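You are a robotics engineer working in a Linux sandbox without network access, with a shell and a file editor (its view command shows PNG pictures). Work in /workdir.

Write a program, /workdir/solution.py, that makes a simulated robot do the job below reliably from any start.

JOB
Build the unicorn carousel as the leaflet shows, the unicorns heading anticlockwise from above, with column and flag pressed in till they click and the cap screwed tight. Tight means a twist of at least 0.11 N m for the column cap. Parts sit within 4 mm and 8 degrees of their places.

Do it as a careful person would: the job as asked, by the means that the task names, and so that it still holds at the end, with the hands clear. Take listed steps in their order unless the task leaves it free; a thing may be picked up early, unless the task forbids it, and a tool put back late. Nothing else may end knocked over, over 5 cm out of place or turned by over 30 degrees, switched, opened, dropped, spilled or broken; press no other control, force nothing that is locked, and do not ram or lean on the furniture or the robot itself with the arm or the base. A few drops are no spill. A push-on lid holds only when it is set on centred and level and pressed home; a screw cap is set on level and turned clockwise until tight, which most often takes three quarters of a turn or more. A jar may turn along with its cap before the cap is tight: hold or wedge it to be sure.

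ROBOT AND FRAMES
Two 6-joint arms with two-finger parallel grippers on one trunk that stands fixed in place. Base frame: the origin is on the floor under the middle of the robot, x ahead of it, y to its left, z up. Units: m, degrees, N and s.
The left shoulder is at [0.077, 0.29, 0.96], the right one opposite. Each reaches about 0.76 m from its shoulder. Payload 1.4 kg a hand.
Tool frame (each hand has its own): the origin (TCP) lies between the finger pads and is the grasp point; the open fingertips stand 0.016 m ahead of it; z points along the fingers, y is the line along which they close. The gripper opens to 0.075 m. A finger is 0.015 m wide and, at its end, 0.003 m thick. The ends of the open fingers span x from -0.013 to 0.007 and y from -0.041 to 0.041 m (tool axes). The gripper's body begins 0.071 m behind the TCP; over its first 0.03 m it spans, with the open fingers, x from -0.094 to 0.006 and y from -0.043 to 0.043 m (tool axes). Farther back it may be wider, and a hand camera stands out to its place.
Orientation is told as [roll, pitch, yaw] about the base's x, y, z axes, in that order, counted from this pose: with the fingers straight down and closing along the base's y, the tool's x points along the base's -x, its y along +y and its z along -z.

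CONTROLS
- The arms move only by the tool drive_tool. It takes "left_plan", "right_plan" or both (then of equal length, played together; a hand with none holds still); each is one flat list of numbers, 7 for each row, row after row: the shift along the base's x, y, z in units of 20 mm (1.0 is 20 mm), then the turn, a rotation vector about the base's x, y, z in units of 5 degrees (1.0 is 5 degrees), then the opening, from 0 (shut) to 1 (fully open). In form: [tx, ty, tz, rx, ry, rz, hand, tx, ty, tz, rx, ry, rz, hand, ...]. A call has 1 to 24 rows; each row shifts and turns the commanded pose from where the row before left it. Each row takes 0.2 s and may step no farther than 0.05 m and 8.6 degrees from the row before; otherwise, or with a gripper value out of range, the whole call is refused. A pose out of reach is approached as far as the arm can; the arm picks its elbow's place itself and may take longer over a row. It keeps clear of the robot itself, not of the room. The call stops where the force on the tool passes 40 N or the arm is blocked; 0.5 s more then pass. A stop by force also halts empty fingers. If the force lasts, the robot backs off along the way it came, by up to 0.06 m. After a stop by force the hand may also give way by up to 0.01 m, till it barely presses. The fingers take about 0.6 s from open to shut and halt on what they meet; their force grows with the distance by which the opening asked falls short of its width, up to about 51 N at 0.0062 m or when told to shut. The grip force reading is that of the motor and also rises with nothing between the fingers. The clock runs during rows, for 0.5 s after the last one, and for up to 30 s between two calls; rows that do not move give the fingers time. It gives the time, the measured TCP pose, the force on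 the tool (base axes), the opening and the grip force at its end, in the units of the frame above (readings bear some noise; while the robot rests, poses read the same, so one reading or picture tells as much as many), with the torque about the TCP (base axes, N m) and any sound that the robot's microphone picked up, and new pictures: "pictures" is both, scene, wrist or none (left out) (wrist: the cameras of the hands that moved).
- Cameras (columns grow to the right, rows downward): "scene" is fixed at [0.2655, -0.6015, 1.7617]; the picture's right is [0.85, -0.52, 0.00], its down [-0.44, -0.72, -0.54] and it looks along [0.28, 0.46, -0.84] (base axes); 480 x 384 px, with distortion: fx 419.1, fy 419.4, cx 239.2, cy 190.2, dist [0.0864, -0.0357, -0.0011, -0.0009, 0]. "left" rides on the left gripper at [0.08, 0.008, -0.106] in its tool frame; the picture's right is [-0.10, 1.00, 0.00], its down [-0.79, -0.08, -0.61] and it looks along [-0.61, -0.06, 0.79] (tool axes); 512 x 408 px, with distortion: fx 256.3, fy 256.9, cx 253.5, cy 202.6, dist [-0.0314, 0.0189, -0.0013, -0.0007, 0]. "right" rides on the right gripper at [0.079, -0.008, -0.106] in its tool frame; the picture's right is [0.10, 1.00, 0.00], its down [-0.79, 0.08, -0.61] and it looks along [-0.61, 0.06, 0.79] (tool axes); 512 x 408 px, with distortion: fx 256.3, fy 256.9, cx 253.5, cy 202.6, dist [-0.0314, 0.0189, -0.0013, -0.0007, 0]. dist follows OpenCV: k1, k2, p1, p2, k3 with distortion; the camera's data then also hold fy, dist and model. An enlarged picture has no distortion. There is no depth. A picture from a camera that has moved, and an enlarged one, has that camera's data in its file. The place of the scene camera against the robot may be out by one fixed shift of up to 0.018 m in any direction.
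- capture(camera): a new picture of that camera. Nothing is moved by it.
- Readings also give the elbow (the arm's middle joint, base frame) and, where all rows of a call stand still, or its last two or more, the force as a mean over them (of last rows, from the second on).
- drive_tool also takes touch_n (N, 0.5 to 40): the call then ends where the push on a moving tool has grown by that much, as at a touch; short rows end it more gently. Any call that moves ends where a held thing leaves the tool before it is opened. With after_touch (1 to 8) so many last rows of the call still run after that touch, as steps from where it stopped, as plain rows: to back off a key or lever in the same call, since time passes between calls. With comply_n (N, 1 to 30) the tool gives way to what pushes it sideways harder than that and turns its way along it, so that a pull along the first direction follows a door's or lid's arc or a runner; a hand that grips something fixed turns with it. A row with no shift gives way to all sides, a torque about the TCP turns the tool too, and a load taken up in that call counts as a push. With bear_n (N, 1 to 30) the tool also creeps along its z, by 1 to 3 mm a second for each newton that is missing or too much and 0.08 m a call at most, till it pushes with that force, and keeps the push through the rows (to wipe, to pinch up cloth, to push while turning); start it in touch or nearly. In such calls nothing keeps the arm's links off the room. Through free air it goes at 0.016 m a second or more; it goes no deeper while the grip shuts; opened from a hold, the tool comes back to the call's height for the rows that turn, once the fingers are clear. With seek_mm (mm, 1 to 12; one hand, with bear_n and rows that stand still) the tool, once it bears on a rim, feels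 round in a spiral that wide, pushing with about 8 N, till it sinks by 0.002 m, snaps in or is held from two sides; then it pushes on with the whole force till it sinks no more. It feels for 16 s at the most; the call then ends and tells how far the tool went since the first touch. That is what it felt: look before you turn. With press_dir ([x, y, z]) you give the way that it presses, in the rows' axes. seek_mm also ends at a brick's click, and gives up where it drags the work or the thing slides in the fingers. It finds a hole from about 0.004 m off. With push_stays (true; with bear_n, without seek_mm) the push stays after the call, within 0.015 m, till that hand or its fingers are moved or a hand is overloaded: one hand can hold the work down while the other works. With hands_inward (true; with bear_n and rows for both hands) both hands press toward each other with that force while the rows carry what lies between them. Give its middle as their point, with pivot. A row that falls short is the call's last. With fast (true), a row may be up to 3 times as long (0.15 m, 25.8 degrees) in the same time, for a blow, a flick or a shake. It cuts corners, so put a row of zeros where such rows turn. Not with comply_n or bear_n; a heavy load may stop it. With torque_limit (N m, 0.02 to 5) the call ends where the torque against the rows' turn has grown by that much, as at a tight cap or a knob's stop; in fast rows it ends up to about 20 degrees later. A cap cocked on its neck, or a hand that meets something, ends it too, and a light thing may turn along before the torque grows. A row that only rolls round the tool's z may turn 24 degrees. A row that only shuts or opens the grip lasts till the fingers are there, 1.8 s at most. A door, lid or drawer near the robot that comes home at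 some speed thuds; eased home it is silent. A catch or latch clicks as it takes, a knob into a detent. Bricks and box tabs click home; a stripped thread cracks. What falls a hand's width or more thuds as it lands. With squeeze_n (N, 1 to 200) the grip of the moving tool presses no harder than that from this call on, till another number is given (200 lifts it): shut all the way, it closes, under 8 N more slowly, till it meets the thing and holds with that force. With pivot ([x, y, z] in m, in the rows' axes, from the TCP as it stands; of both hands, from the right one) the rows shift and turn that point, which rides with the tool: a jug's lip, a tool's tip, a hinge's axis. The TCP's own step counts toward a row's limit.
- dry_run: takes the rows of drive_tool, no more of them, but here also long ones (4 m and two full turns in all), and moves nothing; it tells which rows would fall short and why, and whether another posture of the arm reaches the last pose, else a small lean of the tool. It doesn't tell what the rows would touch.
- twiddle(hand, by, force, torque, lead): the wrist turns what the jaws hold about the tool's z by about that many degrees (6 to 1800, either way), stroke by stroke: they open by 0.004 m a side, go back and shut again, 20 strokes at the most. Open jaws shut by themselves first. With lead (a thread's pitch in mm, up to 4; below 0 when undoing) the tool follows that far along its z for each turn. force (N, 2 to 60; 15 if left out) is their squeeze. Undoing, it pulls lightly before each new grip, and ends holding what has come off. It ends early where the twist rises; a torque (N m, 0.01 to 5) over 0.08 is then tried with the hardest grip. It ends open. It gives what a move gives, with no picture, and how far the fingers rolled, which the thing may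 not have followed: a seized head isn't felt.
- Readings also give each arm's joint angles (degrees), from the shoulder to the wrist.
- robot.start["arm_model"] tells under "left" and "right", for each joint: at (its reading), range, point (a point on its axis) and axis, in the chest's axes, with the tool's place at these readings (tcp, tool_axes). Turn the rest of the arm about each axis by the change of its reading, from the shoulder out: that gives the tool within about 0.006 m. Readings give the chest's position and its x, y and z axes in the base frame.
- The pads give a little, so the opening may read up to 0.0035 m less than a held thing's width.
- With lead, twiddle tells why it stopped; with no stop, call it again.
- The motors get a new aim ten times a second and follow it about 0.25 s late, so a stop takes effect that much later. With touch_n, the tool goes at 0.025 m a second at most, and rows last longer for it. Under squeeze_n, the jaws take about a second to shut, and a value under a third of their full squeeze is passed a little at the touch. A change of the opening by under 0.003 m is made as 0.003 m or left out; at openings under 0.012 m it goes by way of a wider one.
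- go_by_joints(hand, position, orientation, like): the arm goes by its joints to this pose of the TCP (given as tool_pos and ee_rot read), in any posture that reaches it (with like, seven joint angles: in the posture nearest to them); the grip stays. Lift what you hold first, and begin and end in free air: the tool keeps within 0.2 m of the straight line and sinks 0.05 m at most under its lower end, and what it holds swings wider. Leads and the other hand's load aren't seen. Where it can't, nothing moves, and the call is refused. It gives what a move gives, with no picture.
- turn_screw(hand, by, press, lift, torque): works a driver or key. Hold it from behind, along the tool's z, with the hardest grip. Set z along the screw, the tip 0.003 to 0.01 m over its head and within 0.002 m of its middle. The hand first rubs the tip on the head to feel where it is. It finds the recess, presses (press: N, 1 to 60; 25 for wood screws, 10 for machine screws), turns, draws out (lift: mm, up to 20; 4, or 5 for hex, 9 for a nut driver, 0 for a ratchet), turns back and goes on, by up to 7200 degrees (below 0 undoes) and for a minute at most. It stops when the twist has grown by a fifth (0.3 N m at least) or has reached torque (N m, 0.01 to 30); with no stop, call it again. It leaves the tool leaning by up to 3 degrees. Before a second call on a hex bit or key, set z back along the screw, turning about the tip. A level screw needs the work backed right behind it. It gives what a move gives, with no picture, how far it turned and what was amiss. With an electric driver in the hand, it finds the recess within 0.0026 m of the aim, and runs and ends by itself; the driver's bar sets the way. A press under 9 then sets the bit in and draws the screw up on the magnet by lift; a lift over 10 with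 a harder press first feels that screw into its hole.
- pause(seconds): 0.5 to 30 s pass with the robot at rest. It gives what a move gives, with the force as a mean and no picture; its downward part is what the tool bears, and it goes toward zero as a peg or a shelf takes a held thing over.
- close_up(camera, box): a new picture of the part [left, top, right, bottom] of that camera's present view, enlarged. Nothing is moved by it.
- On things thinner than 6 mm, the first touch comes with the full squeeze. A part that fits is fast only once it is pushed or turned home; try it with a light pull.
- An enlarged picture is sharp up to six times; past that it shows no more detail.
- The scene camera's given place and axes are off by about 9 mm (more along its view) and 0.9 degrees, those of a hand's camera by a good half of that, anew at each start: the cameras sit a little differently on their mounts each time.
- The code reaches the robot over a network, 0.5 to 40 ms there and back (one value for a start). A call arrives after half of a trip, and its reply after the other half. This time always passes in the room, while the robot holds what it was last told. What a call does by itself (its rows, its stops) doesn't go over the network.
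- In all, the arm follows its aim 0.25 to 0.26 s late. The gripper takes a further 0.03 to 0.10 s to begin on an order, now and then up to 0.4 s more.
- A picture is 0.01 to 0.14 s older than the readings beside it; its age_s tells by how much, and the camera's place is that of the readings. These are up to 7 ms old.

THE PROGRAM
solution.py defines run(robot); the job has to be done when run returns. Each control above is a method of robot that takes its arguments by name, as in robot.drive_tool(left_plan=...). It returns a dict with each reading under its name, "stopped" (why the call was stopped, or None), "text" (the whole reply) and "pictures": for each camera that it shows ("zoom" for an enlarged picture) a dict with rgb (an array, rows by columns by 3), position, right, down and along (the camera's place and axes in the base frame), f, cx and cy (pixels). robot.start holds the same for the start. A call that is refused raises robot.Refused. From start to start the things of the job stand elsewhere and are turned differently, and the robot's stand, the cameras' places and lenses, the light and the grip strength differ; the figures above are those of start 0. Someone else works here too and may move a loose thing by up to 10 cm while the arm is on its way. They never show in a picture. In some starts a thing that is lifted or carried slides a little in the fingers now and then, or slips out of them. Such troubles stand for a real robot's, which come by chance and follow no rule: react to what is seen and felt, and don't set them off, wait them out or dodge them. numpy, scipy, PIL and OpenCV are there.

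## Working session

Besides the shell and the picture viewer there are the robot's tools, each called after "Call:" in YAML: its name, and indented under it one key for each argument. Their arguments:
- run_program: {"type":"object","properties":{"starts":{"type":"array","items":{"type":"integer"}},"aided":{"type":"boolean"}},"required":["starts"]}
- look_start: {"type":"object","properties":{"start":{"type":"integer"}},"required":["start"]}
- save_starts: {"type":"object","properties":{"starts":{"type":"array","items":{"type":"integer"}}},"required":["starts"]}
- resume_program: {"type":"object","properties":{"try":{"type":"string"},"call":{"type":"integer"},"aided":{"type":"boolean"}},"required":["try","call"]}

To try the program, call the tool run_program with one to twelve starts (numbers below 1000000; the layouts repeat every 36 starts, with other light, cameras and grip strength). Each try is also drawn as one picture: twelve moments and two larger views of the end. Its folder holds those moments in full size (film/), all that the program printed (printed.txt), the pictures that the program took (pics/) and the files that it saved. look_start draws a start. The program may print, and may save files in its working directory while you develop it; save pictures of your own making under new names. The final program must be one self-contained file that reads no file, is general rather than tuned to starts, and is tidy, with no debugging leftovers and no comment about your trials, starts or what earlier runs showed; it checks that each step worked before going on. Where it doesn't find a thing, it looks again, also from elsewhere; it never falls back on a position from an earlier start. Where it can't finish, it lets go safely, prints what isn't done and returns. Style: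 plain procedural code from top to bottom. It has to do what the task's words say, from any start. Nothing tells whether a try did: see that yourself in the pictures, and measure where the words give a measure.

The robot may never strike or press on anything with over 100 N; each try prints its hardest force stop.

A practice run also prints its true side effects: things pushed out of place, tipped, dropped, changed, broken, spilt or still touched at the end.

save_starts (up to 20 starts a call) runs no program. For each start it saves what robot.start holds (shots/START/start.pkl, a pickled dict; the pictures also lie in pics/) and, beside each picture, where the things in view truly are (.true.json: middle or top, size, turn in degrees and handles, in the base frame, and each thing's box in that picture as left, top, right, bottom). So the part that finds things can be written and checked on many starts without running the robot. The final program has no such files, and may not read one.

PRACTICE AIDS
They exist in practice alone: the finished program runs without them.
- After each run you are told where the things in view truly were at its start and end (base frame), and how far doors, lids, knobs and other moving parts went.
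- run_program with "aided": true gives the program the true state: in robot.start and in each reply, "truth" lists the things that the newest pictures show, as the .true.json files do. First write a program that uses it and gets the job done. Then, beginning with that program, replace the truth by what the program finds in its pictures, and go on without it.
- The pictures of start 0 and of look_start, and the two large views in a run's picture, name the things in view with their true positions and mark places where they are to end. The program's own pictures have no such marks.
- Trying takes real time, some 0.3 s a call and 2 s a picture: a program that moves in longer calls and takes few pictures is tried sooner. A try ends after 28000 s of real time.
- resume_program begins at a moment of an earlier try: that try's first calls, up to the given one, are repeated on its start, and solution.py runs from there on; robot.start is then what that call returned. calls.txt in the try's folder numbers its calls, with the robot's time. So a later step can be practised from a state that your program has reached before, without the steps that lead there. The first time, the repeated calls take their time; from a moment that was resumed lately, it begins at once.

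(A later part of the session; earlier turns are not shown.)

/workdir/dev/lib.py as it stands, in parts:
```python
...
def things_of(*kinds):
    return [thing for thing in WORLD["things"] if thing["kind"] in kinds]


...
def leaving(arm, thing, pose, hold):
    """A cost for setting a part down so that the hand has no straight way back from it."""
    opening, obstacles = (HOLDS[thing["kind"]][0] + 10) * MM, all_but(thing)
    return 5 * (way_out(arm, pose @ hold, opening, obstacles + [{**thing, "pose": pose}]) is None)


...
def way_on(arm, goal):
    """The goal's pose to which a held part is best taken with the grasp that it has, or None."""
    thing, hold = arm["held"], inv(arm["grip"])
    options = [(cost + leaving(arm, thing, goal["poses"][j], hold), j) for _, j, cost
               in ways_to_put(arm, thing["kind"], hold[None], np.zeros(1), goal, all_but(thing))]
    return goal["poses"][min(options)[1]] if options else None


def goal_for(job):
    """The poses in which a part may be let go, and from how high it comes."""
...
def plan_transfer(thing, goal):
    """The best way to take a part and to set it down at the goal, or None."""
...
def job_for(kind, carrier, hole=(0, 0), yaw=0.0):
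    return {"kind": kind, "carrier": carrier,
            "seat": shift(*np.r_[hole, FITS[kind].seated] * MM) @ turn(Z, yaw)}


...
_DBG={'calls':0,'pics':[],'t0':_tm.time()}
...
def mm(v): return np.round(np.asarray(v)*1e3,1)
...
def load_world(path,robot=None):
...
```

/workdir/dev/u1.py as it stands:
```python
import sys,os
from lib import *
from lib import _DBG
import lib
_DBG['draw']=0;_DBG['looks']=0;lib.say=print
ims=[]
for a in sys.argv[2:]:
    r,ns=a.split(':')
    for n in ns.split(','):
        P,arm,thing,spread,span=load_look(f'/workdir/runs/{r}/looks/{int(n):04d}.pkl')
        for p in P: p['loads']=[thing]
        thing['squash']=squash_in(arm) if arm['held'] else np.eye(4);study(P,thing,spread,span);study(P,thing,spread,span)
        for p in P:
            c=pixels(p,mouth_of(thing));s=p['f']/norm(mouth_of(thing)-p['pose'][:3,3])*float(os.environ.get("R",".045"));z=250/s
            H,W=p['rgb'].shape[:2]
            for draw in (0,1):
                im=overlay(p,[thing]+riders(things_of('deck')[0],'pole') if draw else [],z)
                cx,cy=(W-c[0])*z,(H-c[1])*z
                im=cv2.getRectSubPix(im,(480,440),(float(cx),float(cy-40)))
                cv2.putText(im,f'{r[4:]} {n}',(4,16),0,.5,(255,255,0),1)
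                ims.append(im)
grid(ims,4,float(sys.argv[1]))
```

```bash
cd /workdir; cat > dev/t60.py <<'E'
from lib import *
from lib import _DBG
import lib,time
_DBG['draw']=0;_DBG['looks']=0; lib.say=print
for r in ('073_start39','073_start54','073_start48'):
  for step,kind,car in (('s02','disc','base'),('s03','deck','base'),('s04','column','deck'),('s08','canopy','column'),('s09','cap','column'),('s12','crown','column'),('s13','flag','cap')):
    import os
    if not os.path.exists(f'../runs/{r}/{step}.pkl'): continue
    load_world(f'../runs/{r}/{step}.pkl')
    col=things_of(kind)[0]; job=job_for(kind,things_of(car)[0])
    t=time.time()
    p=plan_transfer(col,goal_for(job))
    print(r,kind, p and round(p['cost'],1), p and leaving(p['arm'],col,p['target'],p['hold']), round(time.time()-t,1))
    if p:
        arm=p['arm']; arm.update(held=col,grip=inv(p['hold']))
        print('   way_on', way_on(arm,goal_for(job)) is not None, round(time.time()-t,1))
        arm['held']=None
E
./py t60.py 2>&1 | tail -70
```

```text
plan disc right 1.5
073_start39 disc 1.5 0 0.5
   way_on True 0.6
plan deck right 0.3
073_start39 deck 0.3 0 0.6
   way_on True 0.8
plan column right 5.9
073_start39 column 5.9 0 0.6
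   way_on True 0.7
plan disc right 1.8
073_start54 disc 1.8 0 0.3
   way_on True 0.5
plan deck right 0.4
073_start54 deck 0.4 0 0.4
   way_on True 0.5
plan column right 2.6
073_start54 column 2.6 0 0.4
   way_on True 0.6
plan canopy left 0.5
073_start54 canopy 0.5 0 0.9
   way_on True 1.1
plan cap right 0.8
073_start54 cap 0.8 0 0.5
   way_on True 0.7
plan crown right 0.8
073_start54 crown 0.8 0 0.6
   way_on True 0.8
plan flag right 2.1
073_start54 flag 2.1 0 1.2
   way_on True 1.4
plan disc right 1.5
073_start48 disc 1.5 0 0.3
   way_on True 0.5
plan deck right 0.3
073_start48 deck 0.3 0 0.4
   way_on True 0.6
plan column right 1.7
073_start48 column 1.7 0 0.5
   way_on True 0.7
plan canopy left 0.5
073_start48 canopy 0.5 0 0.4
   way_on True 0.6
plan cap left 0.6
073_start48 cap 0.6 0 0.4
   way_on True 0.5
plan crown left 0.7
073_start48 crown 0.7 0 0.3
   way_on True 0.5
plan flag left 1.9
073_start48 flag 1.9 0 0.3
   way_on True 0.5
```

```bash
cd /workdir; ./lg 073_start48 "settled|axle|poles|aim " 170 640 760 | head -70; R=0.05 ./py u1.py 0.8 073_start48:673,698
```

```text
[642|1228] look white unicorn [0.69 0.68] [134 140] [-0.3  0.3 -0. ][ 0.61  0.41 -0.05]
[642|1228] in hand 0.32/0.66 0.29/0.66 0.29/0.66 [0. 0. 0.][0. 0. 0.]
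[648|1238] look white unicorn [0.7  0.69] [128 130] [-0.1 -0.   0.1][-0.33  0.15 -0.29]
[648|1238] in hand 0.33/0.67 0.29/0.69 0.29/0.69 [0. 0. 0.][0. 0. 0.]
[649|1242] plunge -1.5 [ 0.    0.41  0.   -0.52 -0.    0.  ] [-4.5   1.4   0.6  -0.02  0.05  0.  ]
[651|1242] look white unicorn [0.75 0.75] [126 120] [ 0.1 -0.  -0.3][0.44 0.02 0.06]
[651|1242] engage [-2.3   0.83 -0.9 ] aimed [ 0.1 -0.8] landed [ 2.2 -1.1]
[654|1245] look white unicorn [0.74 0.64] [128 134] [-0.  -0.   0.4][-0.32 -0.28  0.08]
[654|1245] in hand 0.33/0.67 0.31/0.70 0.31/0.70 [0. 0. 0.][0. 0. 0.]
[657|1249] look white unicorn [0.66 0.69] [134 140] [ 0.1  0.2 -0.2][0.23 0.29 0.55]
[657|1249] in hand 0.32/0.65 0.31/0.68 0.31/0.68 [0. 0. 0.][0. 0. 0.]
[661|1255] look white unicorn [0.76 0.7 ] [135 136] [-0.  -0.3  0.7][-0.43  0.02 -0.53]
[661|1255] in hand 0.37/0.70 0.34/0.73 0.34/0.73 [0. 0. 0.][0. 0. 0.]
[664|1259] look white unicorn [0.7  0.71] [134 134] [0.1 0.1 0. ][ 0.35 -0.04  0.28]
[665|1262] plunge -1.8 [ 0.    0.42  0.   -0.    0.    0.  ] [-3.4   0.    0.3   0.01  0.    0.04]
[667|1262] look white unicorn [0.8  0.73] [133 133] [ 0.1 -0.  -0. ][-0.01  0.1  -0.01]
[667|1262] engage [ 0.74 -0.07 -1.35] aimed [-0.7  0.2] landed [-0.7  0.2]
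[668|1265] plunge -1.8 [ 0.    0.07 -0.01 -0.   -0.    0.08] [-2.4   2.2   0.8  -0.01  0.06  0.04]
[670|1265] look white unicorn [0.75 0.72] [133 132] [-0.  -0.1  0.1][-0.1   0.   -0.06]
[670|1265] engage [ 0.78  0.11 -1.8 ] aimed [-0.7  0.2] landed [-0.8  0. ]
[671|1268] lower 0.0 3.1 [ 6.1 -2.2  3. ][-0.5  -1.35  0.11] [ 4.4  -1.3   3.3  -0.01  0.05 -0.05]
[673|1268] look white unicorn [0.72 0.74] [124  92] [ 0.1 -0.  -0.2][ 0.17 -0.17  0.03]
[673|1268] engage [ 0.32 -0.27 -1.92]
[676|1271] look white unicorn [0.67 0.71] [127 122] [-0.1  0.2  0.3][-0.17 -0.25  0.22]
[679|1274] look white unicorn [0.75 0.65] [134 142] [-0.1 -0.3  0. ][-0.55 -0.42 -0.29]
[679|1274] in hand 0.34/0.68 0.32/0.69 0.32/0.69 [0. 0. 0.][0. 0. 0.]
[683|1280] look white unicorn [0.7  0.66] [134 134] [0.1 0.2 0.1][0.26 0.3  0.05]
[683|1280] in hand 0.32/0.66 -0.03/0.52 0.29/0.66 0.29/0.66 [0. 0. 0.][0. 0. 0.]
[688|1288] look white unicorn [0.72 0.65] [134 135] [ 0.1 -0.1  0.6][ 0.02 -0.04 -0.09]
[688|1288] in hand 0.33/0.66 0.30/0.68 0.30/0.68 [0. 0. 0.][0. 0. 0.]
[689|1292] plunge 2.0 [ 0.    0.07  0.   -0.    0.    0.  ] [-1.3   0.    1.3   0.01  0.03  0.01]
[690|1294] plunge -0.5 [-0.    0.32  0.   -0.   -0.    0.01] [-2.5   1.4   0.3  -0.01 -0.02  0.02]
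[692|1294] look white unicorn [0.72 0.68] [134 135] [0.1 0.1 0.1][-0.02 -0.05  0.3 ]
[692|1294] engage [ 0.15 -0.16 -0.47] aimed [-0.1  0.2] landed [-0.1  0.2]
[693|1297] plunge -2.0 [ 0.   0.2  0.  -0.   0.   0. ] [-2.    1.6   0.1  -0.01  0.07 -0.04]
[695|1297] look white unicorn [0.74 0.7 ] [134 132] [-0.  -0.1 -0.1][ 0.22  0.28 -0.12]
[695|1297] in hand 0.35/0.69 -0.05/0.50 0.33/0.69 0.33/0.69 [0. 0. 0.][0. 0. 0.]
[695|1297] engage [ 0.28  0.06 -1.86] aimed [-0.1  0.2] landed [-0.3 -0. ]
[696|1302] lower 0.0 2.0 [ 6.6 -3.1  2. ][-0.53 -1.18  0.11] [ 5.5  -2.8   2.5   0.06  0.01  0.01]
[698|1302] look white unicorn [0.73 0.66] [124  88] [ 0.  -0.  -0.2][ 0.16  0.29 -0.05]
[698|1302] in hand 0.34/0.67 0.28/0.66 0.28/0.66 [0. 0. 0.][0. 0. 0.]
[698|1302] engage [ 0.17 -0.18 -1.89]
[701|1306] look white unicorn [0.75 0.63] [126 121] [ 0.3 -0.2  0.3][-0.69 -0.89  0.24]
[701|1306] in hand 0.33/0.67 0.32/0.69 0.32/0.69 [0. 0. 0.][0. 0. 0.]
[704|1310] look white unicorn [0.77 0.67] [133 140] [-0.1 -0.  -0.3][0.17 0.35 0.04]
[709|1317] look white unicorn [0.7  0.63] [134 135] [-0.   0.1  0.7][-0.11 -0.32 -0.1 ]
[709|1317] in hand 0.30/0.64 0.29/0.67 0.27/0.64 [0. 0. 0.][0. 0. 0.]
[710|1321] plunge 0.6 [ 0.    0.03  0.   -0.   -0.    0.  ] [-0.6   1.2   0.6   0.02  0.02  0.01]
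[712|1321] look white unicorn [0.78 0.68] [134 135] [-0.2 -0.  -0.1][ 0.04  0.65 -0.31]
[712|1321] in hand 0.37/0.70 0.32/0.71 0.32/0.71 [0. 0. 0.][0. 0. 0.]
[712|1321] engage [-0.62  0.62  0.56] aimed [ 0.3 -0.5] landed [ 0.5 -0.7]
[713|1325] plunge -0.6 [ 0.    0.16  0.   -0.    0.    0.  ] [-3.1   1.5   0.2   0.   -0.01 -0.01]
[715|1325] look white unicorn [0.76 0.73] [135 132] [0.  0.  0.2][ 0.15 -0.21 -0.11]
[715|1325] engage [-0.47  0.76 -0.62] aimed [ 0.3 -0.5] landed [ 0.4 -0.8]
[718|1328] look white unicorn [0.74 0.66] [135 137] [-0.2 -0.  -0.1][-0.06  0.34 -0.18]
[718|1328] in hand 0.34/0.68 0.32/0.71 0.34/0.71 [0. 0. 0.][0. 0. 0.]
[721|1332] look white unicorn [0.67 0.71] [126 140] [ 0.3  0.1 -0. ][0.36 0.13 0.66]
[725|1337] look white unicorn [0.64 0.71] [128 135] [-0.   0.   0.5][-0.02 -0.15  0.1 ]
[726|1340] plunge -1.4 [ 0.    0.48  0.    0.08 -0.    0.  ] [-2.6   0.5   0.9  -0.01 -0.05 -0.1 ]
[728|1340] look white unicorn [0.77 0.68] [133 138] [ 0.2 -0.1  0.2][-0.49 -0.14 -0.02]
[728|1340] in hand 0.36/0.70 0.31/0.70 0.31/0.70 [0. 0. 0.][0. 0. 0.]
[728|1340] engage [ 0.82  0.46 -1.16] aimed [-0.3 -0.3] landed [-0.9 -0.3]
[729|1344] plunge -1.8 [ 0.    0.04  0.    0.24 -0.   -0.02] [-1.7   0.1   1.8  -0.02 -0.03 -0.04]
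[731|1344] look white unicorn [0.78 0.68] [134 139] [-0.  -0.1  0.1][ 0.07 -0.28 -0.13]
[731|1344] in hand 0.37/0.70 -0.03/0.53 0.32/0.70 0.32/0.70 [0. 0. 0.][0. 0. 0.]
[731|1344] engage [ 1.25  0.48 -1.76] aimed [-0.3 -0.3] landed [-1.3 -0.3]
[732|1348] lower 0.0 4.6 [ 3.5 -1.4  4.6][-0.41 -0.98 -0.12] [-0.9   0.8   3.    0.01  0.06  0.04]
[734|1348] look white unicorn [0.72 0.66] [126 119] [-0.3  0.2 -0.4][0.06 0.18 0.35]
[734|1348] in hand 0.33/0.67 0.28/0.65 0.28/0.65 [0. 0. 0.][0. 0. 0.]
[734|1348] engage [-0.08 -0.2  -2.15]
  axle 0.67 0.71 [295 392] base [ 1.  -1.   1.9][-0.1   0.22 -0.  ] cam [ 0.8 -1.2  2.1][ 0.29  0.26 -0.3 ] deck [-0.56  3.79]
look white unicorn [0.77 0.64] [121  89] [ 1.3 -1.  -0.9][-0.17 -0.3   0.31]
  poles 0.84[-2.2 -0.5] 0.78[ 0.5 -2.2] 0.83[-2.8 -2.8] 0.70[-0.5  2. ]
  axle 0.65 0.77 [292 397] base [ 0.3 -0.3  1.7][-0.13  0.18 -0.  ] cam [ 1.1 -0.4  1.9][ 0.13  0.29 -0.18] deck [-0.65  3.63]
look white unicorn [0.74 0.66] [121  89] [ 0.4 -0.3 -0.3][ 0.03  0.01 -0.01]
  poles 0.84[-2.3 -0.4] 0.77[ 0.4 -2.4] 0.81[-2.8 -3. ] 0.73[-0.4  2.1]
  axle 0.57 0.67 [287 398] base [-0.6 -0.6  2. ][-0.2   0.13  0.  ] cam [-1.1  0.1  1.3][-0.13  0.15  0.07] deck [-1.91  4.31]
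  axle 0.42 0.58 [275 396] base [ 0.7 -1.1 -0.6][-0.1   0.12  0.  ] cam [-1.4 -0.9  0. ][-0.07  0.21 -0.09] deck [-1.44  2.59]
  axle 0.54 0.73 [286 398] base [-0.3 -1.   1.3][-0.22  0.14 -0.  ] cam [-1.2 -0.   0.4][-0.16  0.1   0.06] deck [-2.06  4.13]
look white unicorn [0.75 0.69] [125  88] [-0.1  0.1 -0.3][0.23 0.3  0.04]
  poles 0.86[-2.4 -0.1] 0.84[-0.1 -2.7] 0.79[-4.  -3.5] 0.76[0.  2.2]
  axle 0.47 0.66 [285 398] base [-0.2  0.2  1.7][-0.23  0.14 -0.  ] cam [-0.5  0.1  0.3][-0.07 -0.02  0.05] deck [-1.88  4.08]
  axle 0.39 0.59 [274 391] base [ 0.6 -0.1  0.1][-0.16  0.13  0.  ] cam [-0.4 -0.7 -0.8][ 0.06  0.05 -0.11] deck [-1.46  2.98]
  axle 0.66 0.63 [282 413] base [-0.6  0.5  2.3][-0.22  0.16  0.  ] cam [-0.1  0.3  1.4][-0.03  0.09  0.03] deck [-1.69  4.38]
look white unicorn [0.75 0.68] [123  87] [ 0.1 -0.1 -0. ][ 0.    0.21 -0.05]
  poles 0.85[-2.4 -0.1] 0.83[-0.1 -2.8] 0.79[-3.9 -3.6] 0.77[0.1 2.3]
```

View /tmp/a.png

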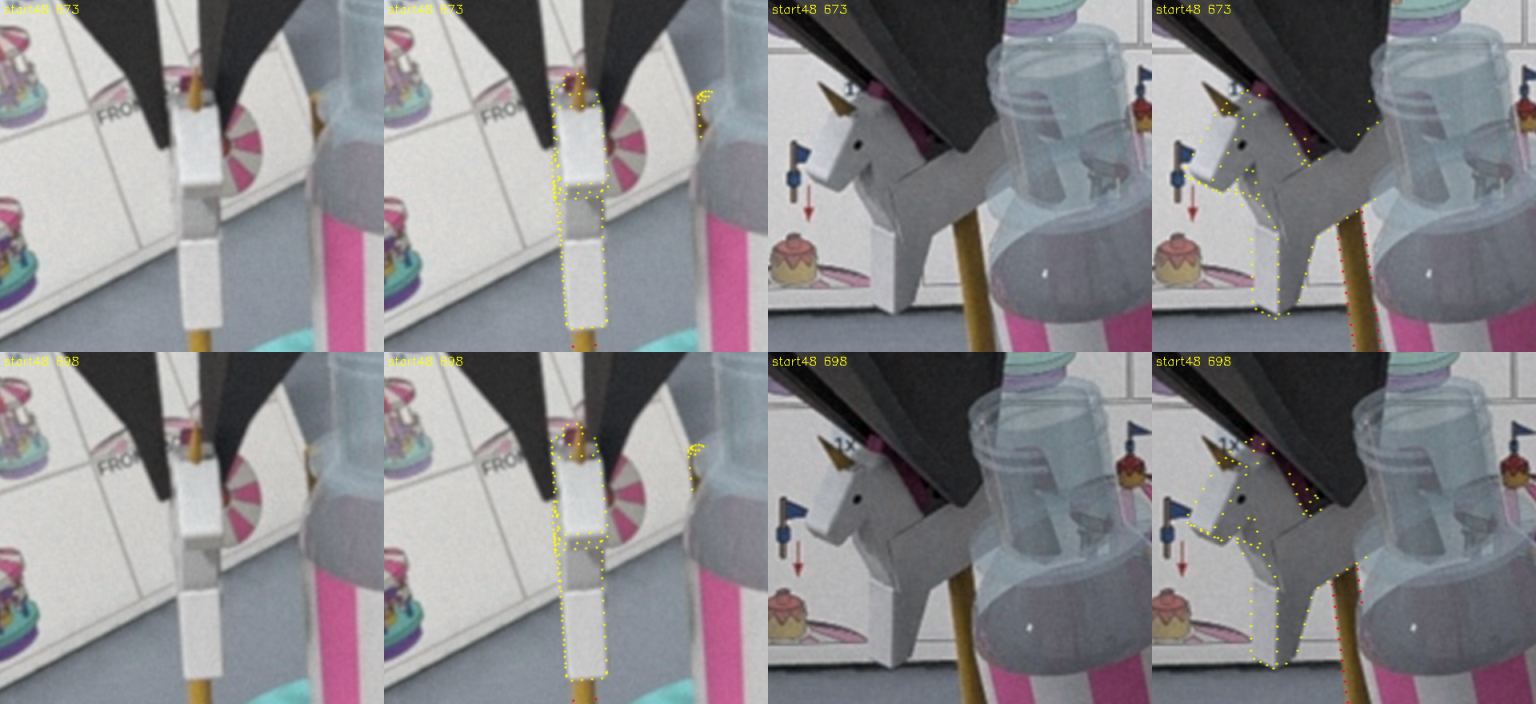

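```bash
cd /workdir; grep -E "PUT .*unicorn|MISHAP|width|squashed|engage|plan .*unic|EVENT|thread" runs/073_start48/log.txt | awk -F'[][|]' '$2>=560 && $2<=1100' | cut -c1-130 | head -120
```

```text
[569|1093] engage [-0.23 -0.4  -4.  ] aimed [ 0.  -0.6] landed [-0.2 -0.3]
[572|1096] thread [-0.79 -1.24 -5.79]
[572|1096] MISHAP the long straw has missed its pole
[616|1180] engage [-0.47 -0.77 -3.51] aimed [-0.3 -0.4] landed [-0.4 -0.8]
[619|1183] thread [-0.38 -2.48 -2.77]
[622|1186] thread [-0.43 -0.41 -2.61]
[626|1190] PUT white unicorn real 720 MB 742
[626|1190] plan white unicorn left 0.9
[632|1210]   squashed 10.6
[634|1213]   width 12.0 1.9 [-0.6  0.6 -0.8][-0.08  0.09  0.23]
[651|1242] engage [-2.3   0.83 -0.9 ] aimed [ 0.1 -0.8] landed [ 2.2 -1.1]
[667|1262] engage [ 0.74 -0.07 -1.35] aimed [-0.7  0.2] landed [-0.7  0.2]
[670|1265] engage [ 0.78  0.11 -1.8 ] aimed [-0.7  0.2] landed [-0.8  0. ]
[673|1268] engage [ 0.32 -0.27 -1.92]
[692|1294] engage [ 0.15 -0.16 -0.47] aimed [-0.1  0.2] landed [-0.1  0.2]
[695|1297] engage [ 0.28  0.06 -1.86] aimed [-0.1  0.2] landed [-0.3 -0. ]
[698|1302] engage [ 0.17 -0.18 -1.89]
[712|1321] engage [-0.62  0.62  0.56] aimed [ 0.3 -0.5] landed [ 0.5 -0.7]
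[715|1325] engage [-0.47  0.76 -0.62] aimed [ 0.3 -0.5] landed [ 0.4 -0.8]
[728|1340] engage [ 0.82  0.46 -1.16] aimed [-0.3 -0.3] landed [-0.9 -0.3]
[731|1344] engage [ 1.25  0.48 -1.76] aimed [-0.3 -0.3] landed [-1.3 -0.3]
[734|1348] engage [-0.08 -0.2  -2.15]
[754|1377] engage [ 0.54  0.22 -1.9 ] aimed [0.6 0.2] landed [-0.6 -0.1]
[757|1381] engage [ 0.48  0.2  -1.97] aimed [0.6 0.2] landed [-0.5 -0.1]
[760|1385] engage [ 1.27  0.5  -2.01]
[763|1389] MISHAP the white unicorn does not go on
[793|1446] engage [ 1.36  0.53 -1.82] aimed [0.6 0.3] landed [-1.4 -0.4]
[796|1450] engage [ 1.2   0.1  -1.95] aimed [0.6 0.3] landed [-1.2  0. ]
[799|1453] engage [ 1.48  0.62 -1.69]
[815|1470] engage [-0.28  0.25 -1.46] aimed [ 0.4 -0.2] landed [ 0.2 -0.3]
[818|1473] engage [-0.05  0.67 -1.9 ] aimed [ 0.4 -0.2] landed [-0.  -0.7]
[821|1477] engage [-0.03  0.07 -1.94]
[836|1496] engage [-2.72  0.58 -1.05] aimed [ 0.9 -0.4] landed [ 2.6 -0.9]
[856|1523] engage [ 1.18  0.43 -2.07] aimed [-0.5  0.5] landed [-1.2 -0.3]
[859|1527] engage [ 1.07  0.42 -1.95] aimed [-0.5  0.5] landed [-1.1 -0.3]
[862|1530] engage [-0.07 -0.74 -1.4 ]
[879|1551] engage [ 0.26 -0.09 -1.77] aimed [-0.4  0.7] landed [-0.2  0.1]
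[882|1554] engage [ 0.25 -0.14 -1.76] aimed [-0.4  0.7] landed [-0.2  0.2]
[885|1556] engage [-0.18  0.25 -1.78]
[897|1568] engage [-0.09 -0.15 -1.6 ] aimed [0.2 0.3] landed [0.1 0.1]
[900|1572] engage [ 0.05  0.13 -1.65] aimed [0.2 0.3] landed [-0.  -0.1]
[903|1575] engage [-0.36  0.18 -1.74]
[906|1579] MISHAP the white unicorn does not go on
[920|1613] plan white unicorn left 0.6
[927|1632]   squashed 10.1
[929|1635]   width 11.5 1.9 [-1.1  0.8 -2.3][0.95 0.42 0.13]
[950|1667] engage [-0.04  0.33 -3.49] aimed [ 0.4 -0.1] landed [-0.  -0.3]
[953|1670] thread [ 0.12 -1.07  0.47]
[956|1674] thread [ 0.6  -1.05  2.02]
[960|1680] PUT purple unicorn real 1206 MB 742
[960|1680] plan purple unicorn left 1.7
[968|1699]   squashed 9.9
[970|1704]   width 11.7 6.1 [ 1.5  0.1 -0.6][-0.06 -0.6   0.32]
[985|1727] engage [ 0.03 -0.02 -2.57] aimed [ 0.5 -0.2] landed [-0. -0.]
[988|1730] engage [-0.05 -0.   -3.37] aimed [ 0.5 -0.2] landed [-0.   0.1]
[991|1732] thread [ 0.98  0.39 -2.66]
[994|1735] thread [-0.48 -0.29  0.73]
[998|1740] PUT purple unicorn real 1258 MB 742
[1009|1779] plan purple unicorn left 1.0
[1015|1794]   width 11.7 6.9 [ 1.1  0.2 -0.1][-0.16 -0.82 -0.38]
[1031|1818] engage [-0.63  0.92  0.72] aimed [-0.2 -0.7] landed [ 0.1 -1.1]
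[1034|1821] engage [ 0.06  0.62 -4.12] aimed [-0.2 -0.7] landed [-0.3 -0.5]
[1037|1824] thread [-0.75 -0.9  -1.54]
[1040|1826] thread [-2.98 -2.15  5.46]
[1043|1830] thread [-1.14 -0.4   4.3 ]
[1047|1834] PUT white unicorn real 1337 MB 742
[1059|1871] plan white unicorn left 0.8
[1066|1888]   width 11.7 6.8 [1.2 0.7 0.8][ 0.57 -0.98  0.28]
[1090|1924] engage [ 0.04  0.15 -0.57] aimed [-0.1 -0.2] landed [-0.1 -0.1]
[1093|1926] engage [-0.07  0.13 -4.52] aimed [-0.1 -0.2] landed [-0.  -0.1]
[1096|1930] thread [-0.35  0.92  0.8 ]
[1099|1933] thread [ 0.3  -0.62  0.34]
```

```bash
cd /workdir; sed -n 18,36p src/45_parts.py; sed -n 120,174p src/45_parts.py; grep -n "def set_jaws" -A22 src/30_motion.py; grep -n "def squash_in" -A22 src/*.py
```

```text
def unicorn_shape(*paints):
    blocks = [[(-21, 13.5), (21, 13.5), (21, 32), (-21, 32)],
              [(-27, 0), (-22.3, 0), (-11, 16.5), (-22.9, 20)],
              [(20.1, 0), (25.4, 0), (20.3, 21), (10.7, 16)],
              [(10.3, 31), (22.4, 31), (22.3, 44), (20.5, 50.5), (12.6, 51.3)],
              [(18.5, 41.4), (30.1, 37.4), (32.6, 40.9), (20.7, 50.6)]]
    return joined(
        prism([(-27, 0), (-22.3, 0), (-13, 13.5), (12.2, 13.5), (20.1, 0), (25.4, 0), (20.3, 21),
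               (22.4, 31), (22.3, 40.1), (30.1, 37.4), (32.6, 40.9), (20.7, 50.6), (12.6, 51.3),
               (10.3, 32), (-21, 32), (-21, 21), (-22.9, 20)], 5.85, parts=["lines"]),
        *[prism(corners, 5.85, parts=["blocks"]) for corners in blocks],
        prism([(6.4, 31.8), (9.5, 32), (16.1, 51.1), (13.5, 54.3), (7.1, 45.3)], 2.5),
        prism([(-30.8, 14.2), (-26.9, 12.6), (-21.1, 23.1), (-21.1, 31.3), (-28, 28.5)], 2.8),
        lathe([(4, 32, 0), (3.2, 32)], hides=False),
        box((-31, -6, 0), (25, 6, 32)), box((6, -6, 32), (33, 6, 60)),
        balls((-25, 0, 23), (16, 0, 23), 8), balls((-22, 0, 6), (-22, 0, 6), 7),
        balls((21, 0, 6), (21, 0, 6), 7), balls((15, 0, 40), (25, 0, 48), 9),
        *paints, rests=(0, 90, -90))

    "walls": joined(box((-800, -900, -700), (700, -710, 900)),
                    box((-800, 850, -700), (700, 950, 900)),
                    box((240, -900, 420), (700, 900, 900))),
    "carousel": joined(rod(80, 0, 165), rod(22, 165, 225)),
    "unknown": joined(box((160, -900, 700), (1200, 900, 880)),
                      box((680, -330, 700), (1200, 330, 1020))),
}

# The column's stripes are fitted, too, while it is held; a pink one lies round its x axis.
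STRIPES = 6
SHAPES["column"]["in hand"] = joined(SHAPES["column"], {"lines": [
    np.r_[end + 6 * UP, end + 106 * UP] * MM for end in circle(22.15, 0, 4 * STRIPES)[1::2]]})

# How each part is held: its width, the stretch of its axis that the pads may take, the squeeze
# in N and, unless it is round, the directions from which the hand may come.
HOLDS = {"disc": (49.4, 0, 10, 20),
         "deck": (51, 16, 31, 40),
         "column": (44.2, 45, 105, 20),
         "pole": (6, 35, 122, 15),
         "short straw": (11.8, 0, 19.4, 2),
         "long straw": (11.8, 0, 40, 2),
         "purple unicorn": (11.7, 14, 32, 1.5, (0, 180)),
         "white unicorn": (11.7, 14, 32, 1.5, (0, 180)),
         "fallen unicorn": (62, 12, 26, 3, (90, 270)),
         "canopy": (32.6, 46, 56, 1),
         "cap": (32.2, 0, 12, 6),
         "crown": (39.1, 0, 15, 4),
         "flag": (12, 18, 28, 30)}
WEIGHTS = {"deck": 2.0, "column": 0.7, "canopy": 0.6}
REVERSIBLE = ("disc", "pole", "short straw", "long straw")
CLICKING = ("column", "flag")
STRAWS, UNICORNS = ("short straw", "long straw"), ("purple unicorn", "white unicorn")
THIN = ("column", "canopy", "cap", "crown")

# How each part goes on its carrier: the heights in the carrier's frame at which it is seated, is
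# let go, meets the carrier and is clear of it; the height of the place on the part that meets it;
# and the forces with which it is pushed home, one after another.
Fit = namedtuple("Fit", "seated released meets clear mouth forces")
FITS = {"disc": Fit(21.7, 21.7, 46, 46, 0, (1, 2, 3)),
        "deck": Fit(31.1, 31.1, 46, 46, 0, (2, 4, 6)),
        "column": Fit(18, 18, 33, 34, 0, (19, 21, 24, 27)),
        "pole": Fit(3, 3, 15, 15, 0, (0.8, 1.2)),
        "short straw": Fit(12, 111, 124, 124, 0, ()),
        "long straw": Fit(12, 104, 124, 124, 0, ()),
        "purple unicorn": Fit(17.9, 85.5, 110.5, 124, 13.5, ()),
        "white unicorn": Fit(38.5, 85.5, 110.5, 124, 13.5, ()),
        "canopy": Fit(91.3, 119, 119, 159, 40, ()),
        "cap": Fit(155.5, 155.5, 159, 159, 0, (0, 0.5, 1)),
        "crown": Fit(135.2, 140, 162.9, 173, 0, (0.5, 1, 2)),
        "flag": Fit(13, 13, 22.8, 22.8, 0, (8, 12, 16, 20, 25))}

ANCHORS = ("base", "deck", "column", "canopy", "cap")
# By how many mm and degrees parts may stand off their seats.
LOOSENESS = {"pole": (0.4, (0.3, 0.3, 0.1)), "canopy": (0.5, 0.7), "cap": ((0.3, 0.3, 1.5), 0.5),
             "purple unicorn": (0.4, (2, 2, 5)), "white unicorn": (0.4, (2, 2, 5))}
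184:def set_jaws(arm, opening, **options):
185-    arm["opening"] = float(np.clip(opening, 0, JAW))
186-    drive(arm, [arm["command"]], **options)
src/30_motion.py:18:def squash_in(arm):
src/30_motion.py-19-    """How the jaws press foam or a thin wall out of shape, in its own frame; a wall bulges."""
src/30_motion.py-20-    thing, thin = arm["held"], arm["held"]["kind"] in THIN
src/30_motion.py-21-    narrow = np.clip((arm["width"] / MM + 0.8 * thin) / HOLDS[thing["kind"]][0], 0.7, 1)
src/30_motion.py-22-    narrow = narrow if thin or thing["kind"] in UNICORNS else 1
src/30_motion.py-23-    bulge = narrow ** (-0.28 * thin)
src/30_motion.py-24-    frame = standing(thing["shape"]["middle"], arm["grip"][1, :3], UP + 0.01)
src/30_motion.py-25-    return frame @ np.diag([bulge, bulge, narrow, 1]) @ inv(frame)
src/30_motion.py-26-
src/30_motion.py-27-
src/30_motion.py-28-def drive(arm, commands, **options):
src/30_motion.py-29-    """Send joint commands, a row or more for each, and give the wrist time to come to rest."""
src/30_motion.py-30-    if np.isnan(commands).any():
src/30_motion.py-31-        raise Trouble(f"a place is out of the {arm['side']} arm's reach")
src/30_motion.py-32-    joints, commands = [arm["command"]], [*commands, commands[-1], commands[-1]]
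src/30_motion.py-33-    for command in np.clip(commands, LOWEST - RESERVE, HIGHEST + RESERVE):
src/30_motion.py-34-        step = difference(*tool_pose(arm["stand"], np.array([command, joints[-1]])))
src/30_motion.py-35-        count = int(max(norm(step[:3]) / 0.04, norm(step[3:]) / (7 * DEG),
src/30_motion.py-36-                        abs(command - joints[-1]).max() / (9 * DEG))) + 1
src/30_motion.py-37-        joints.extend(np.linspace(joints[-1], command, count + 1)[1:])
src/30_motion.py-38-    poses = tool_pose(arm["stand"], np.array(joints))
src/30_motion.py-39-    steps = difference(poses[1:], poses[:-1]) / np.repeat([0.02, 5 * DEG], 3)
src/30_motion.py-40-    rows = np.c_[steps, np.full(len(steps), arm["opening"] / JAW)]
```

```bash
cd /workdir; sed -n 628,660p runs/073_start48/calls.txt | cut -c1-220; ls runs/073_start48 | head -30; grep -E "squashed|width" runs/07[123]_start*/log.txt | grep -B1 -A1 squashed | cut -c1-90 | head -80
```

```text
628 1199.5 s drive_tool
629 1204.1 s drive_tool
630 1204.1 s close_up
631 1207.7 s drive_tool
632 1209.9 s drive_tool
633 1211.2 s drive_tool
634 1213.4 s drive_tool
635 1216.1 s drive_tool
636 1219.5 s drive_tool
637 1223.3 s drive_tool
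638 1223.3 s close_up
639 1223.4 s close_up
640 1227.6 s drive_tool
641 1227.6 s close_up
642 1227.7 s close_up
643 1231.6 s drive_tool
644 1233.8 s drive_tool
645 1235.9 s drive_tool
646 1238.1 s drive_tool
647 1238.1 s close_up
648 1238.2 s close_up
649 1242.2 s drive_tool
650 1242.3 s close_up
651 1242.3 s close_up
652 1244.8 s drive_tool
653 1244.8 s close_up
654 1244.8 s close_up
655 1248.9 s drive_tool
656 1248.9 s close_up
657 1249.0 s close_up
658 1252.9 s drive_tool
659 1255.1 s drive_tool
660 1255.1 s close_up
calls.txt
end.pkl
film
film.png
log.txt
looks
pics
printed.txt
s01.pkl
s02.pkl
s03.pkl
s04.pkl
s05.pkl
s06.pkl
s07.pkl
s08.pkl
s09.pkl
s10.pkl
s11.pkl
s12.pkl
s13.pkl
s14.pkl
s15.pkl
solution.py
w01.pkl
w02.pkl
w03.pkl
w04.pkl
w05.pkl
w06.pkl
runs/071_start46/log.txt:[603|1282]   width 10.9 5.6 [0.  0.3 0.8][ 0.42  0.09 -0.04]
runs/071_start46/log.txt:[633|1358]   squashed 10.5
runs/071_start46/log.txt:[635|1361]   width 11.8 2.4 [-0.9  0.4 -0.8][ 0.12  0.13 -0.2 ]
--
runs/071_start50/log.txt:[782|1660]   width 11.3 2.1 [ 0.9 -0.2  0.1][ 0.07 -0.48 -0.19]
runs/071_start50/log.txt:[816|1739]   squashed 10.1
runs/071_start50/log.txt:[818|1743]   width 11.7 2.6 [ 0.9  0.1 -0.3][ 0.25 -0.73 -0.69]
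--
runs/072_start40/log.txt:[637|1312]   width 11.9 2.2 [0.9 0.7 0.9][ 0.49 -0.88  0.02]
runs/072_start40/log.txt:[678|1383]   squashed 10.4
runs/072_start40/log.txt:[680|1387]   squashed 9.5
runs/072_start40/log.txt:[682|1391]   width 12.1 1.6 [1.6 0.4 0.2][ 0.45 -0.02  0.16]
--
runs/072_start45/log.txt:[628|1174]   width 11.8 1.4 [-0.7  0.2 -1.2][-0.2   0.11 -0.09]
runs/072_start45/log.txt:[678|1270]   squashed 10.5
runs/072_start45/log.txt:[680|1274]   width 11.8 2.1 [-3.   0.1 -1. ][ 0.4   0.15 -0.57]
runs/072_start45/log.txt:[736|1395]   width 11.8 5.2 [0.4 0.  0.6][ 0.25 -0.33 -0.74]
runs/072_start45/log.txt:[788|1493]   squashed 10.2
runs/072_start45/log.txt:[790|1497]   width 11.8 2.5 [0.9 0.5 1.1][ 0.42 -0.35 -0.44]
--
runs/072_start46/log.txt:[693|1349]   width 11.8 2.0 [-2.3  0.   0.2][0.31 0.82 0.3 ]
runs/072_start46/log.txt:[736|1439]   squashed 10.3
runs/072_start46/log.txt:[738|1442]   width 11.1 21.9 [ 0.5  0.2 -0.1][-0.48  0.09  0.18]
--
runs/072_start51/log.txt:[594|1147]   width 12.0 1.2 [-1.5 -0.4 -1.7][-0.08  0.21 -0.25]
runs/072_start51/log.txt:[634|1216]   squashed 10.4
runs/072_start51/log.txt:[636|1221]   width 11.8 6.0 [-0.7  0.3 -1.4][-0.26  0.09 -0.18]
runs/072_start51/log.txt:[681|1304]   squashed 10.4
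runs/072_start51/log.txt:[683|1308]   width 11.6 2.2 [0.5 0.4 1.1][-0.29  0.62  0.58]
--
runs/073_start42/log.txt:[595|1166]   width 12.0 1.2 [ 0.7 -0.1 -0.6][ 0.06 -0.91  0.07]
runs/073_start42/log.txt:[850|1532]   squashed 10.6
runs/073_start42/log.txt:[852|1536]   width 11.8 1.3 [-1.  -2.3 -0.3][-0.81 -0.22  0.45]
runs/073_start42/log.txt:[899|1624]   squashed 10.3
runs/073_start42/log.txt:[901|1628]   width 11.8 5.8 [ 1.  -0.4 -0.6][-0.15 -0.17 -0.16]
runs/073_start42/log.txt:[946|1722]   width 11.8 6.4 [ 0.9 -0.2  0.8][-0.06  0.05  0.39]
runs/073_start42/log.txt:[992|1813]   squashed 9.6
runs/073_start42/log.txt:[994|1816]   width 12.0 1.4 [-0.6  0.1  0.5][-0.09  0.12  0.09]
--
runs/073_start48/log.txt:[545|1054]   width 10.8 6.0 [ 1.4 -0.6  1.1][-0.33 -0.82  0.03]
runs/073_start48/log.txt:[632|1210]   squashed 10.6
runs/073_start48/log.txt:[634|1213]   width 12.0 1.9 [-0.6  0.6 -0.8][-0.08  0.09  0.23]
runs/073_start48/log.txt:[927|1632]   squashed 10.1
runs/073_start48/log.txt:[929|1635]   width 11.5 1.9 [-1.1  0.8 -2.3][0.95 0.42 0.13]
runs/073_start48/log.txt:[968|1699]   squashed 9.9
runs/073_start48/log.txt:[970|1704]   width 11.7 6.1 [ 1.5  0.1 -0.6][-0.06 -0.6   0.32]
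--
runs/073_start49/log.txt:[616|1202]   width 11.7 5.7 [ 1.  -0.6  0.1][-0.24 -0.12 -0.54]
runs/073_start49/log.txt:[671|1313]   squashed 10.2
runs/073_start49/log.txt:[673|1317]   width 11.7 4.9 [0.5 0.6 0.1][ 0.19 -0.1   0.24]
--
runs/073_start53/log.txt:[585|1079]   width 11.0 6.3 [-0.1  0.1 -0.3][ 0.16 -0.77 -0.09]
runs/073_start53/log.txt:[629|1151]   squashed 10.3
runs/073_start53/log.txt:[631|1155]   width 11.8 2.7 [-2.4  0.7 -3. ][-0.25  1.03  0.71]
```

```bash
cd /workdir; grep -n "def load_look" -A25 dev/debug.py; grep -n "def looked" -A22 dev/debug.py; ls runs/073_start48/looks | wc -l; ls runs/073_start48/looks | sed -n 1,5p
```

```text
67:def load_look(path):
68-    P,arm,thing,spread,span=load_world(path)['args']
69-    return [fat(dict(p,rgb=cv2.imdecode(p['rgb'],1))) for p in P],arm,thing,spread,span
70-def tell(tag,arm=None,names=('roof flag','column cap','striped column','carousel deck','carousel base')):
71-    T=WORLD['robot'].capture(camera='scene');_DBG['calls']+=1;L=T.get('truth')
72-    if L is None: return
73-    L=L['things'] if isinstance(L,dict) else L
74-    d={t['name']:t for t in L}
75-    say(tag,*[f"{n[-4:]} {np.round(np.array(d[n]['centre'])*1000).astype(int)} {d[n]['yaw']} t{d[n].get('tilt')}" for n in names if n in d])
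76-def resumed(robot):
77-    if 'from' not in _DBG: return 0
78-    load_world('/workdir/runs/'+_DBG['from'][0]+'.pkl',robot);_DBG.get('fix',lambda:0)()
79-    return _DBG['from'][1]
80-_DBG['looks']=1;_DBG['save']=1;_DBG['draw']=0
81-
82-_new_arm=new_arm
83-def new_arm(side,sign,start):
84-    if 'from' not in _DBG: return _new_arm(side,sign,start)
85-    return dict([a for a in load('/workdir/runs/'+_DBG['from'][0]+'.pkl')['arms'] if a['side']==side][0],held=None)
61:def looked(pictures,arm,thing,spread,span):
62-    if not _DBG.get('looks'): return
63-    _os.makedirs('looks',exist_ok=True);shapes=bare()
64-    P=[dict(slim(p),rgb=cv2.imencode('.jpg',p['rgb'],[cv2.IMWRITE_JPEG_QUALITY,97])[1]) for p in pictures]
65-    keep(f"looks/{_DBG['calls']:04d}",dict(arms=WORLD['arms'],things=WORLD['things'],extra=dict(built=WORLD.get('built',[])),args=(P,arm,thing,spread,span)))
66-    for t,s in zip(WORLD['things'],shapes): t['shape']=s
67-def load_look(path):
68-    P,arm,thing,spread,span=load_world(path)['args']
69-    return [fat(dict(p,rgb=cv2.imdecode(p['rgb'],1))) for p in P],arm,thing,spread,span
70-def tell(tag,arm=None,names=('roof flag','column cap','striped column','carousel deck','carousel base')):
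71-    T=WORLD['robot'].capture(camera='scene');_DBG['calls']+=1;L=T.get('truth')
72-    if L is None: return
73-    L=L['things'] if isinstance(L,dict) else L
74-    d={t['name']:t for t in L}
75-    say(tag,*[f"{n[-4:]} {np.round(np.array(d[n]['centre'])*1000).astype(int)} {d[n]['yaw']} t{d[n].get('tilt')}" for n in names if n in d])
76-def resumed(robot):
77-    if 'from' not in _DBG: return 0
78-    load_world('/workdir/runs/'+_DBG['from'][0]+'.pkl',robot);_DBG.get('fix',lambda:0)()
79-    return _DBG['from'][1]
80-_DBG['looks']=1;_DBG['save']=1;_DBG['draw']=0
81-
82-_new_arm=new_arm
83-def new_arm(side,sign,start):
293
0088.pkl
0094.pkl
0101.pkl
0106.pkl
0113.pkl
```

```bash
cd /workdir; cat > dev/t61.py <<'E'
from lib import *
from lib import _DBG
import lib,glob,re,os
_DBG['draw']=0;_DBG['looks']=0; lib.say=print
for r in sorted(glob.glob('../runs/07[123]_start*')):
    L=open(r+'/log.txt').read().splitlines()
    if not os.path.isdir(r+'/looks'): continue
    cur=None;out=[]
    for l in L:
        m=re.match(r'\[(\d+)\|(\d+)\]\s+(.*)',l)
        if not m: continue
        n,t=int(m[1]),m[3]
        if t.startswith('take '): 
            if cur: out.append(cur)
            cur={'n':n,'w':None,'e':[],'k':t.split()[1],'ws':[]} if 'unicorn' in t else None
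        if cur is None: continue
        if t.startswith('width'): cur['w']=t.split()[1:3]
        if t.startswith('engage'):
            v=[float(x) for x in re.findall(r'-?\d+\.?\d*',t.split(']')[0])]
            cur['e'].append(round(v[2],1) if np.hypot(*v[:2])<1.6 else 'x')
            f=f'{r}/looks/{n:04d}.pkl'
            if os.path.exists(f) and len(cur['ws'])<1:
                W=load_world(f); a=W['args'][1]; cur['ws'].append(round(a['width']*1000,1))
                cur['hold']=mm(inv(a['grip'])[:3,3]); cur['z']=np.round(inv(a['grip'])[:3,2],2)
    if cur: out.append(cur)
    for c in out:
        if c['e']: print(r[-11:],c['n'],c['k'],c['w'],c['ws'],c.get('hold'),c.get('z'),c['e'][:9],len(c['e']))
E
./py t61.py 2>&1 | cut -c1-190
```

```text
071_start38 565 white ['11.8', '5.4'] [11.9] [11.2 -0.8 29.4] [-0.66  0.   -0.75] [-3.9] 1
071_start38 601 purple ['11.9', '3.1'] [11.9] [ 8.4  0.3 32.8] [-0.82  0.01 -0.57] [-2.9] 1
071_start38 648 purple ['11.8', '6.4'] [11.9] [10.  -0.7 30.5] [-0.71  0.   -0.7 ] [-1.6, -3.9] 2
071_start38 695 white ['11.8', '5.8'] [11.9] [ 7.7 -0.1 27.6] [-0.85 -0.02 -0.52] ['x', -5.6] 2
071_start46 631 purple ['11.8', '2.4'] [11.7] [-1.  -0.4 42.7] [-0.17 -0.01 -0.98] [-0.8, 'x', 'x'] 3
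071_start47 763 purple ['11.8', '6.3'] [11.8] [ 4.8  0.  30.8] [-0.44 -0.   -0.9 ] [-0.7, -4.9] 2
071_start47 797 white ['11.8', '6.5'] [11.8] [ 6.2  0.4 31.1] [-0.44  0.   -0.9 ] [-3.8] 1
071_start47 836 white ['11.8', '6.2'] [11.8] [ 6.5  0.3 30.6] [-0.64  0.   -0.77] [-4.2] 1
071_start47 883 purple ['11.8', '1.6'] [11.8] [10.8  0.2 29.8] [-0.62 -0.01 -0.79] [-4.7] 1
071_start50 779 white ['11.3', '2.1'] [11.2] [ 1.4 -0.1 35. ] [-0.65 -0.02 -0.76] [-3.2] 1
071_start50 812 purple ['11.7', '2.6'] [11.7] [ 6.1  0.1 29.3] [-0.78 -0.02 -0.62] [1.1, -1.5, -10.1] 3
071_start50 860 purple ['11.3', '1.4'] [11.4] [ 4.6  0.2 35. ] [-0.61 -0.02 -0.79] [-1.5, -5.1] 2
071_start50 909 white ['11.4', '2.1'] [11.3] [ 8.4 -0.1 31.2] [-0.73 -0.03 -0.68] [-3.3] 1
071_start51 571 white ['12.0', '5.2'] [12.0] [ 5.2  0.7 31.8] [ 0.03 -0.01 -1.  ] [-1.5, -4.4] 2
071_start51 609 white ['11.8', '5.4'] [12.0] [ 3.8  0.  33.6] [ 0.06  0.01 -1.  ] [-3.5] 1
071_start51 652 purple ['11.0', '2.2'] [10.8] [ 1.9  0.6 31.6] [-0.04 -0.02 -1.  ] ['x', 'x', 'x'] 3
071_start51 721 purple ['11.6', '2.2'] [11.4] [ 4.   0.7 33.2] [ 0.05 -0.02 -1.  ] ['x', 'x', 'x', -0.7, 'x', -2.1, -3.9] 7
072_start40 633 purple ['11.9', '2.2'] [11.9] [ 5.9 -0.2 34.7] [-0.67  0.   -0.74] [-2.1, -7.1] 2
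072_start40 675 white ['12.1', '1.6'] [12.1] [11.5 -0.5 32.5] [-0.73 -0.02 -0.69] [-1.3, -5.3] 2
072_start40 732 white ['11.1', '2.2'] [11.1] [12.7  0.1 34.1] [-0.78  0.01 -0.63] [-1.7, -4.7] 2
072_start40 796 purple ['11.2', '23.3'] [11.6] [ 8.8 -0.1 31.2] [-0.7  -0.01 -0.72] [-3.6] 1
072_start45 623 purple ['11.8', '1.4'] [12.1] [ 5.9 -0.2 30. ] [-0.49 -0.02 -0.87] ['x'] 1
072_start45 673 white ['11.8', '2.1'] [11.8] [12.3 -0.3 31.2] [-0.49 -0.02 -0.87] [-2.6] 1
072_start45 731 purple ['11.8', '5.2'] [11.8] [ 4.9 -0.3 31.6] [-0.5  -0.01 -0.86] [-2.4, -5.7] 2
072_start45 784 white ['11.8', '2.5'] [11.8] [ 3.1 -1.1 33.6] [-0.54 -0.02 -0.84] [-1.1, -5.4] 2
072_start46 629 white ['11.8', '6.0'] [11.8] [ 3.  -0.4 32.5] [-0.18 -0.01 -0.98] [-1.3, -5.0] 2
072_start46 690 white ['11.8', '2.0'] [12.0] [ 3.4 -0.4 31.2] [-0.22 -0.01 -0.98] [-1.5, -4.2] 2
072_start46 734 purple ['11.1', '21.9'] [11.8] [ 2.5 -0.3 31.3] [-0.05 -0.02 -1.  ] [-3.3] 1
072_start46 787 purple ['11.8', '6.3'] [11.8] [ 0.1 -0.3 30.9] [-0.19 -0.02 -0.98] [-6.2] 1
072_start51 592 purple ['12.0', '1.2'] [12.0] [ 1.   0.4 31.8] [-0.03 -0.02 -1.  ] [-2.1, -5.3] 2
072_start51 632 purple ['11.8', '6.0'] [12.0] [ 4.8 -0.2 31.4] [ 0.06  0.01 -1.  ] [-0.7, -2.8] 2
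072_start51 678 white ['11.6', '2.2'] [11.8] [-2.2  0.5 35.7] [-0.01 -0.02 -1.  ] [-2.7] 1
072_start51 728 white ['12.0', '5.4'] [12.0] [ 2.1  0.5 32.3] [ 0.02 -0.01 -1.  ] [-2.6, -6.6] 2
073_start42 591 purple ['12.0', '1.2'] [8.9] [-2.5  0.7 47. ] [ 0.44 -0.01 -0.9 ] [-1.4, 'x', 'x', -0.5, 'x', -1.2, 'x', 'x', 'x'] 20
073_start42 846 purple ['11.8', '1.3'] [12.0] [14.9  0.2 29.9] [-0.74  0.   -0.67] [-2.8] 1
073_start42 896 white ['11.8', '5.8'] [12.0] [-2.9  0.5 29.4] [ 0.33 -0.02 -0.94] [-4.2] 1
073_start42 943 purple ['11.8', '6.4'] [12.0] [-5.7  0.5 30.6] [ 0.5  -0.01 -0.87] ['x', -5.8] 2
073_start42 990 white ['12.0', '1.4'] [12.0] [ 3.7  0.4 31.5] [ 0.41  0.   -0.91] [-5.0] 1
073_start48 630 white ['12.0', '1.9'] [8.7] [ 3.7 -0.4 45.6] [-0.49 -0.   -0.87] ['x', -1.4, -1.8, -1.9, -0.5, -1.9, -1.9, 0.6, -0.6] 31
073_start48 923 white ['11.5', '1.9'] [11.5] [ 8.8 -0.3 29.1] [-0.61 -0.01 -0.79] [-3.5] 1
073_start48 964 purple ['11.7', '6.1'] [12.0] [ 5.2 -0.4 30.8] [-0.22 -0.01 -0.98] [-2.6, -3.4] 2
073_start48 1012 purple ['11.7', '6.9'] [12.0] [ 9.1 -0.8 29.6] [-0.63  0.01 -0.77] [0.7, -4.1] 2
073_start48 1062 white ['11.7', '6.8'] [12.0] [ 4.4 -0.5 33.2] [-0.63 -0.01 -0.77] [-0.6, -4.5] 2
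073_start49 572 white ['11.4', '2.5'] [11.1] [ 4.4 -0.3 35.8] [-0.58 -0.01 -0.81] [-0.9, -4.8] 2
073_start49 613 purple ['11.7', '5.7'] [12.0] [ 5.9  0.4 31.4] [-0.6  -0.01 -0.8 ] [-4.7] 1
073_start49 668 purple ['11.7', '4.9'] [12.0] [ 4.4  0.2 33.3] [-0.49 -0.02 -0.87] [-1.4, -6.7] 2
073_start49 724 white ['11.4', '2.1'] [11.1] [ 3.1  0.2 39. ] [-0.42 -0.02 -0.91] [-0.2, -3.3] 2
073_start53 626 purple ['11.8', '2.7'] [11.8] [ 3.2  0.5 27.9] [-0.5  -0.03 -0.86] [-5.8] 1
073_start53 674 white ['11.8', '6.0'] [12.0] [ 0.7 -0.6 29.5] [-0.49 -0.02 -0.87] [0.5, -3.3] 2
073_start53 735 purple ['11.8', '6.3'] [12.0] [ 1.5  0.4 31.1] [-0.5  -0.04 -0.86] ['x', 'x', 1.2, -0.5, -3.3] 5
073_start53 852 white ['12.0', '6.0'] [12.0] [ 5.5  0.4 29.3] [-0.52 -0.03 -0.85] [-4.7] 1
073_start54 841 purple ['12.0', '5.2'] [12.0] [-1.5  0.3 30.5] [ 0.04 -0.01 -1.  ] [-4.8] 1
073_start54 883 white ['12.0', '6.3'] [12.0] [-2.2  0.5 27.9] [-0.26  0.01 -0.97] [-4.3] 1
073_start54 937 purple ['11.0', '2.3'] [10.8] [ 5.3  0.7 32.8] [ 0.05 -0.02 -1.  ] [-0.9, -6.1] 2
073_start54 986 white ['11.7', '6.3'] [12.0] [ 3.8  0.5 33.3] [ 0.45  0.   -0.89] [-1.4, -5.2] 2
```

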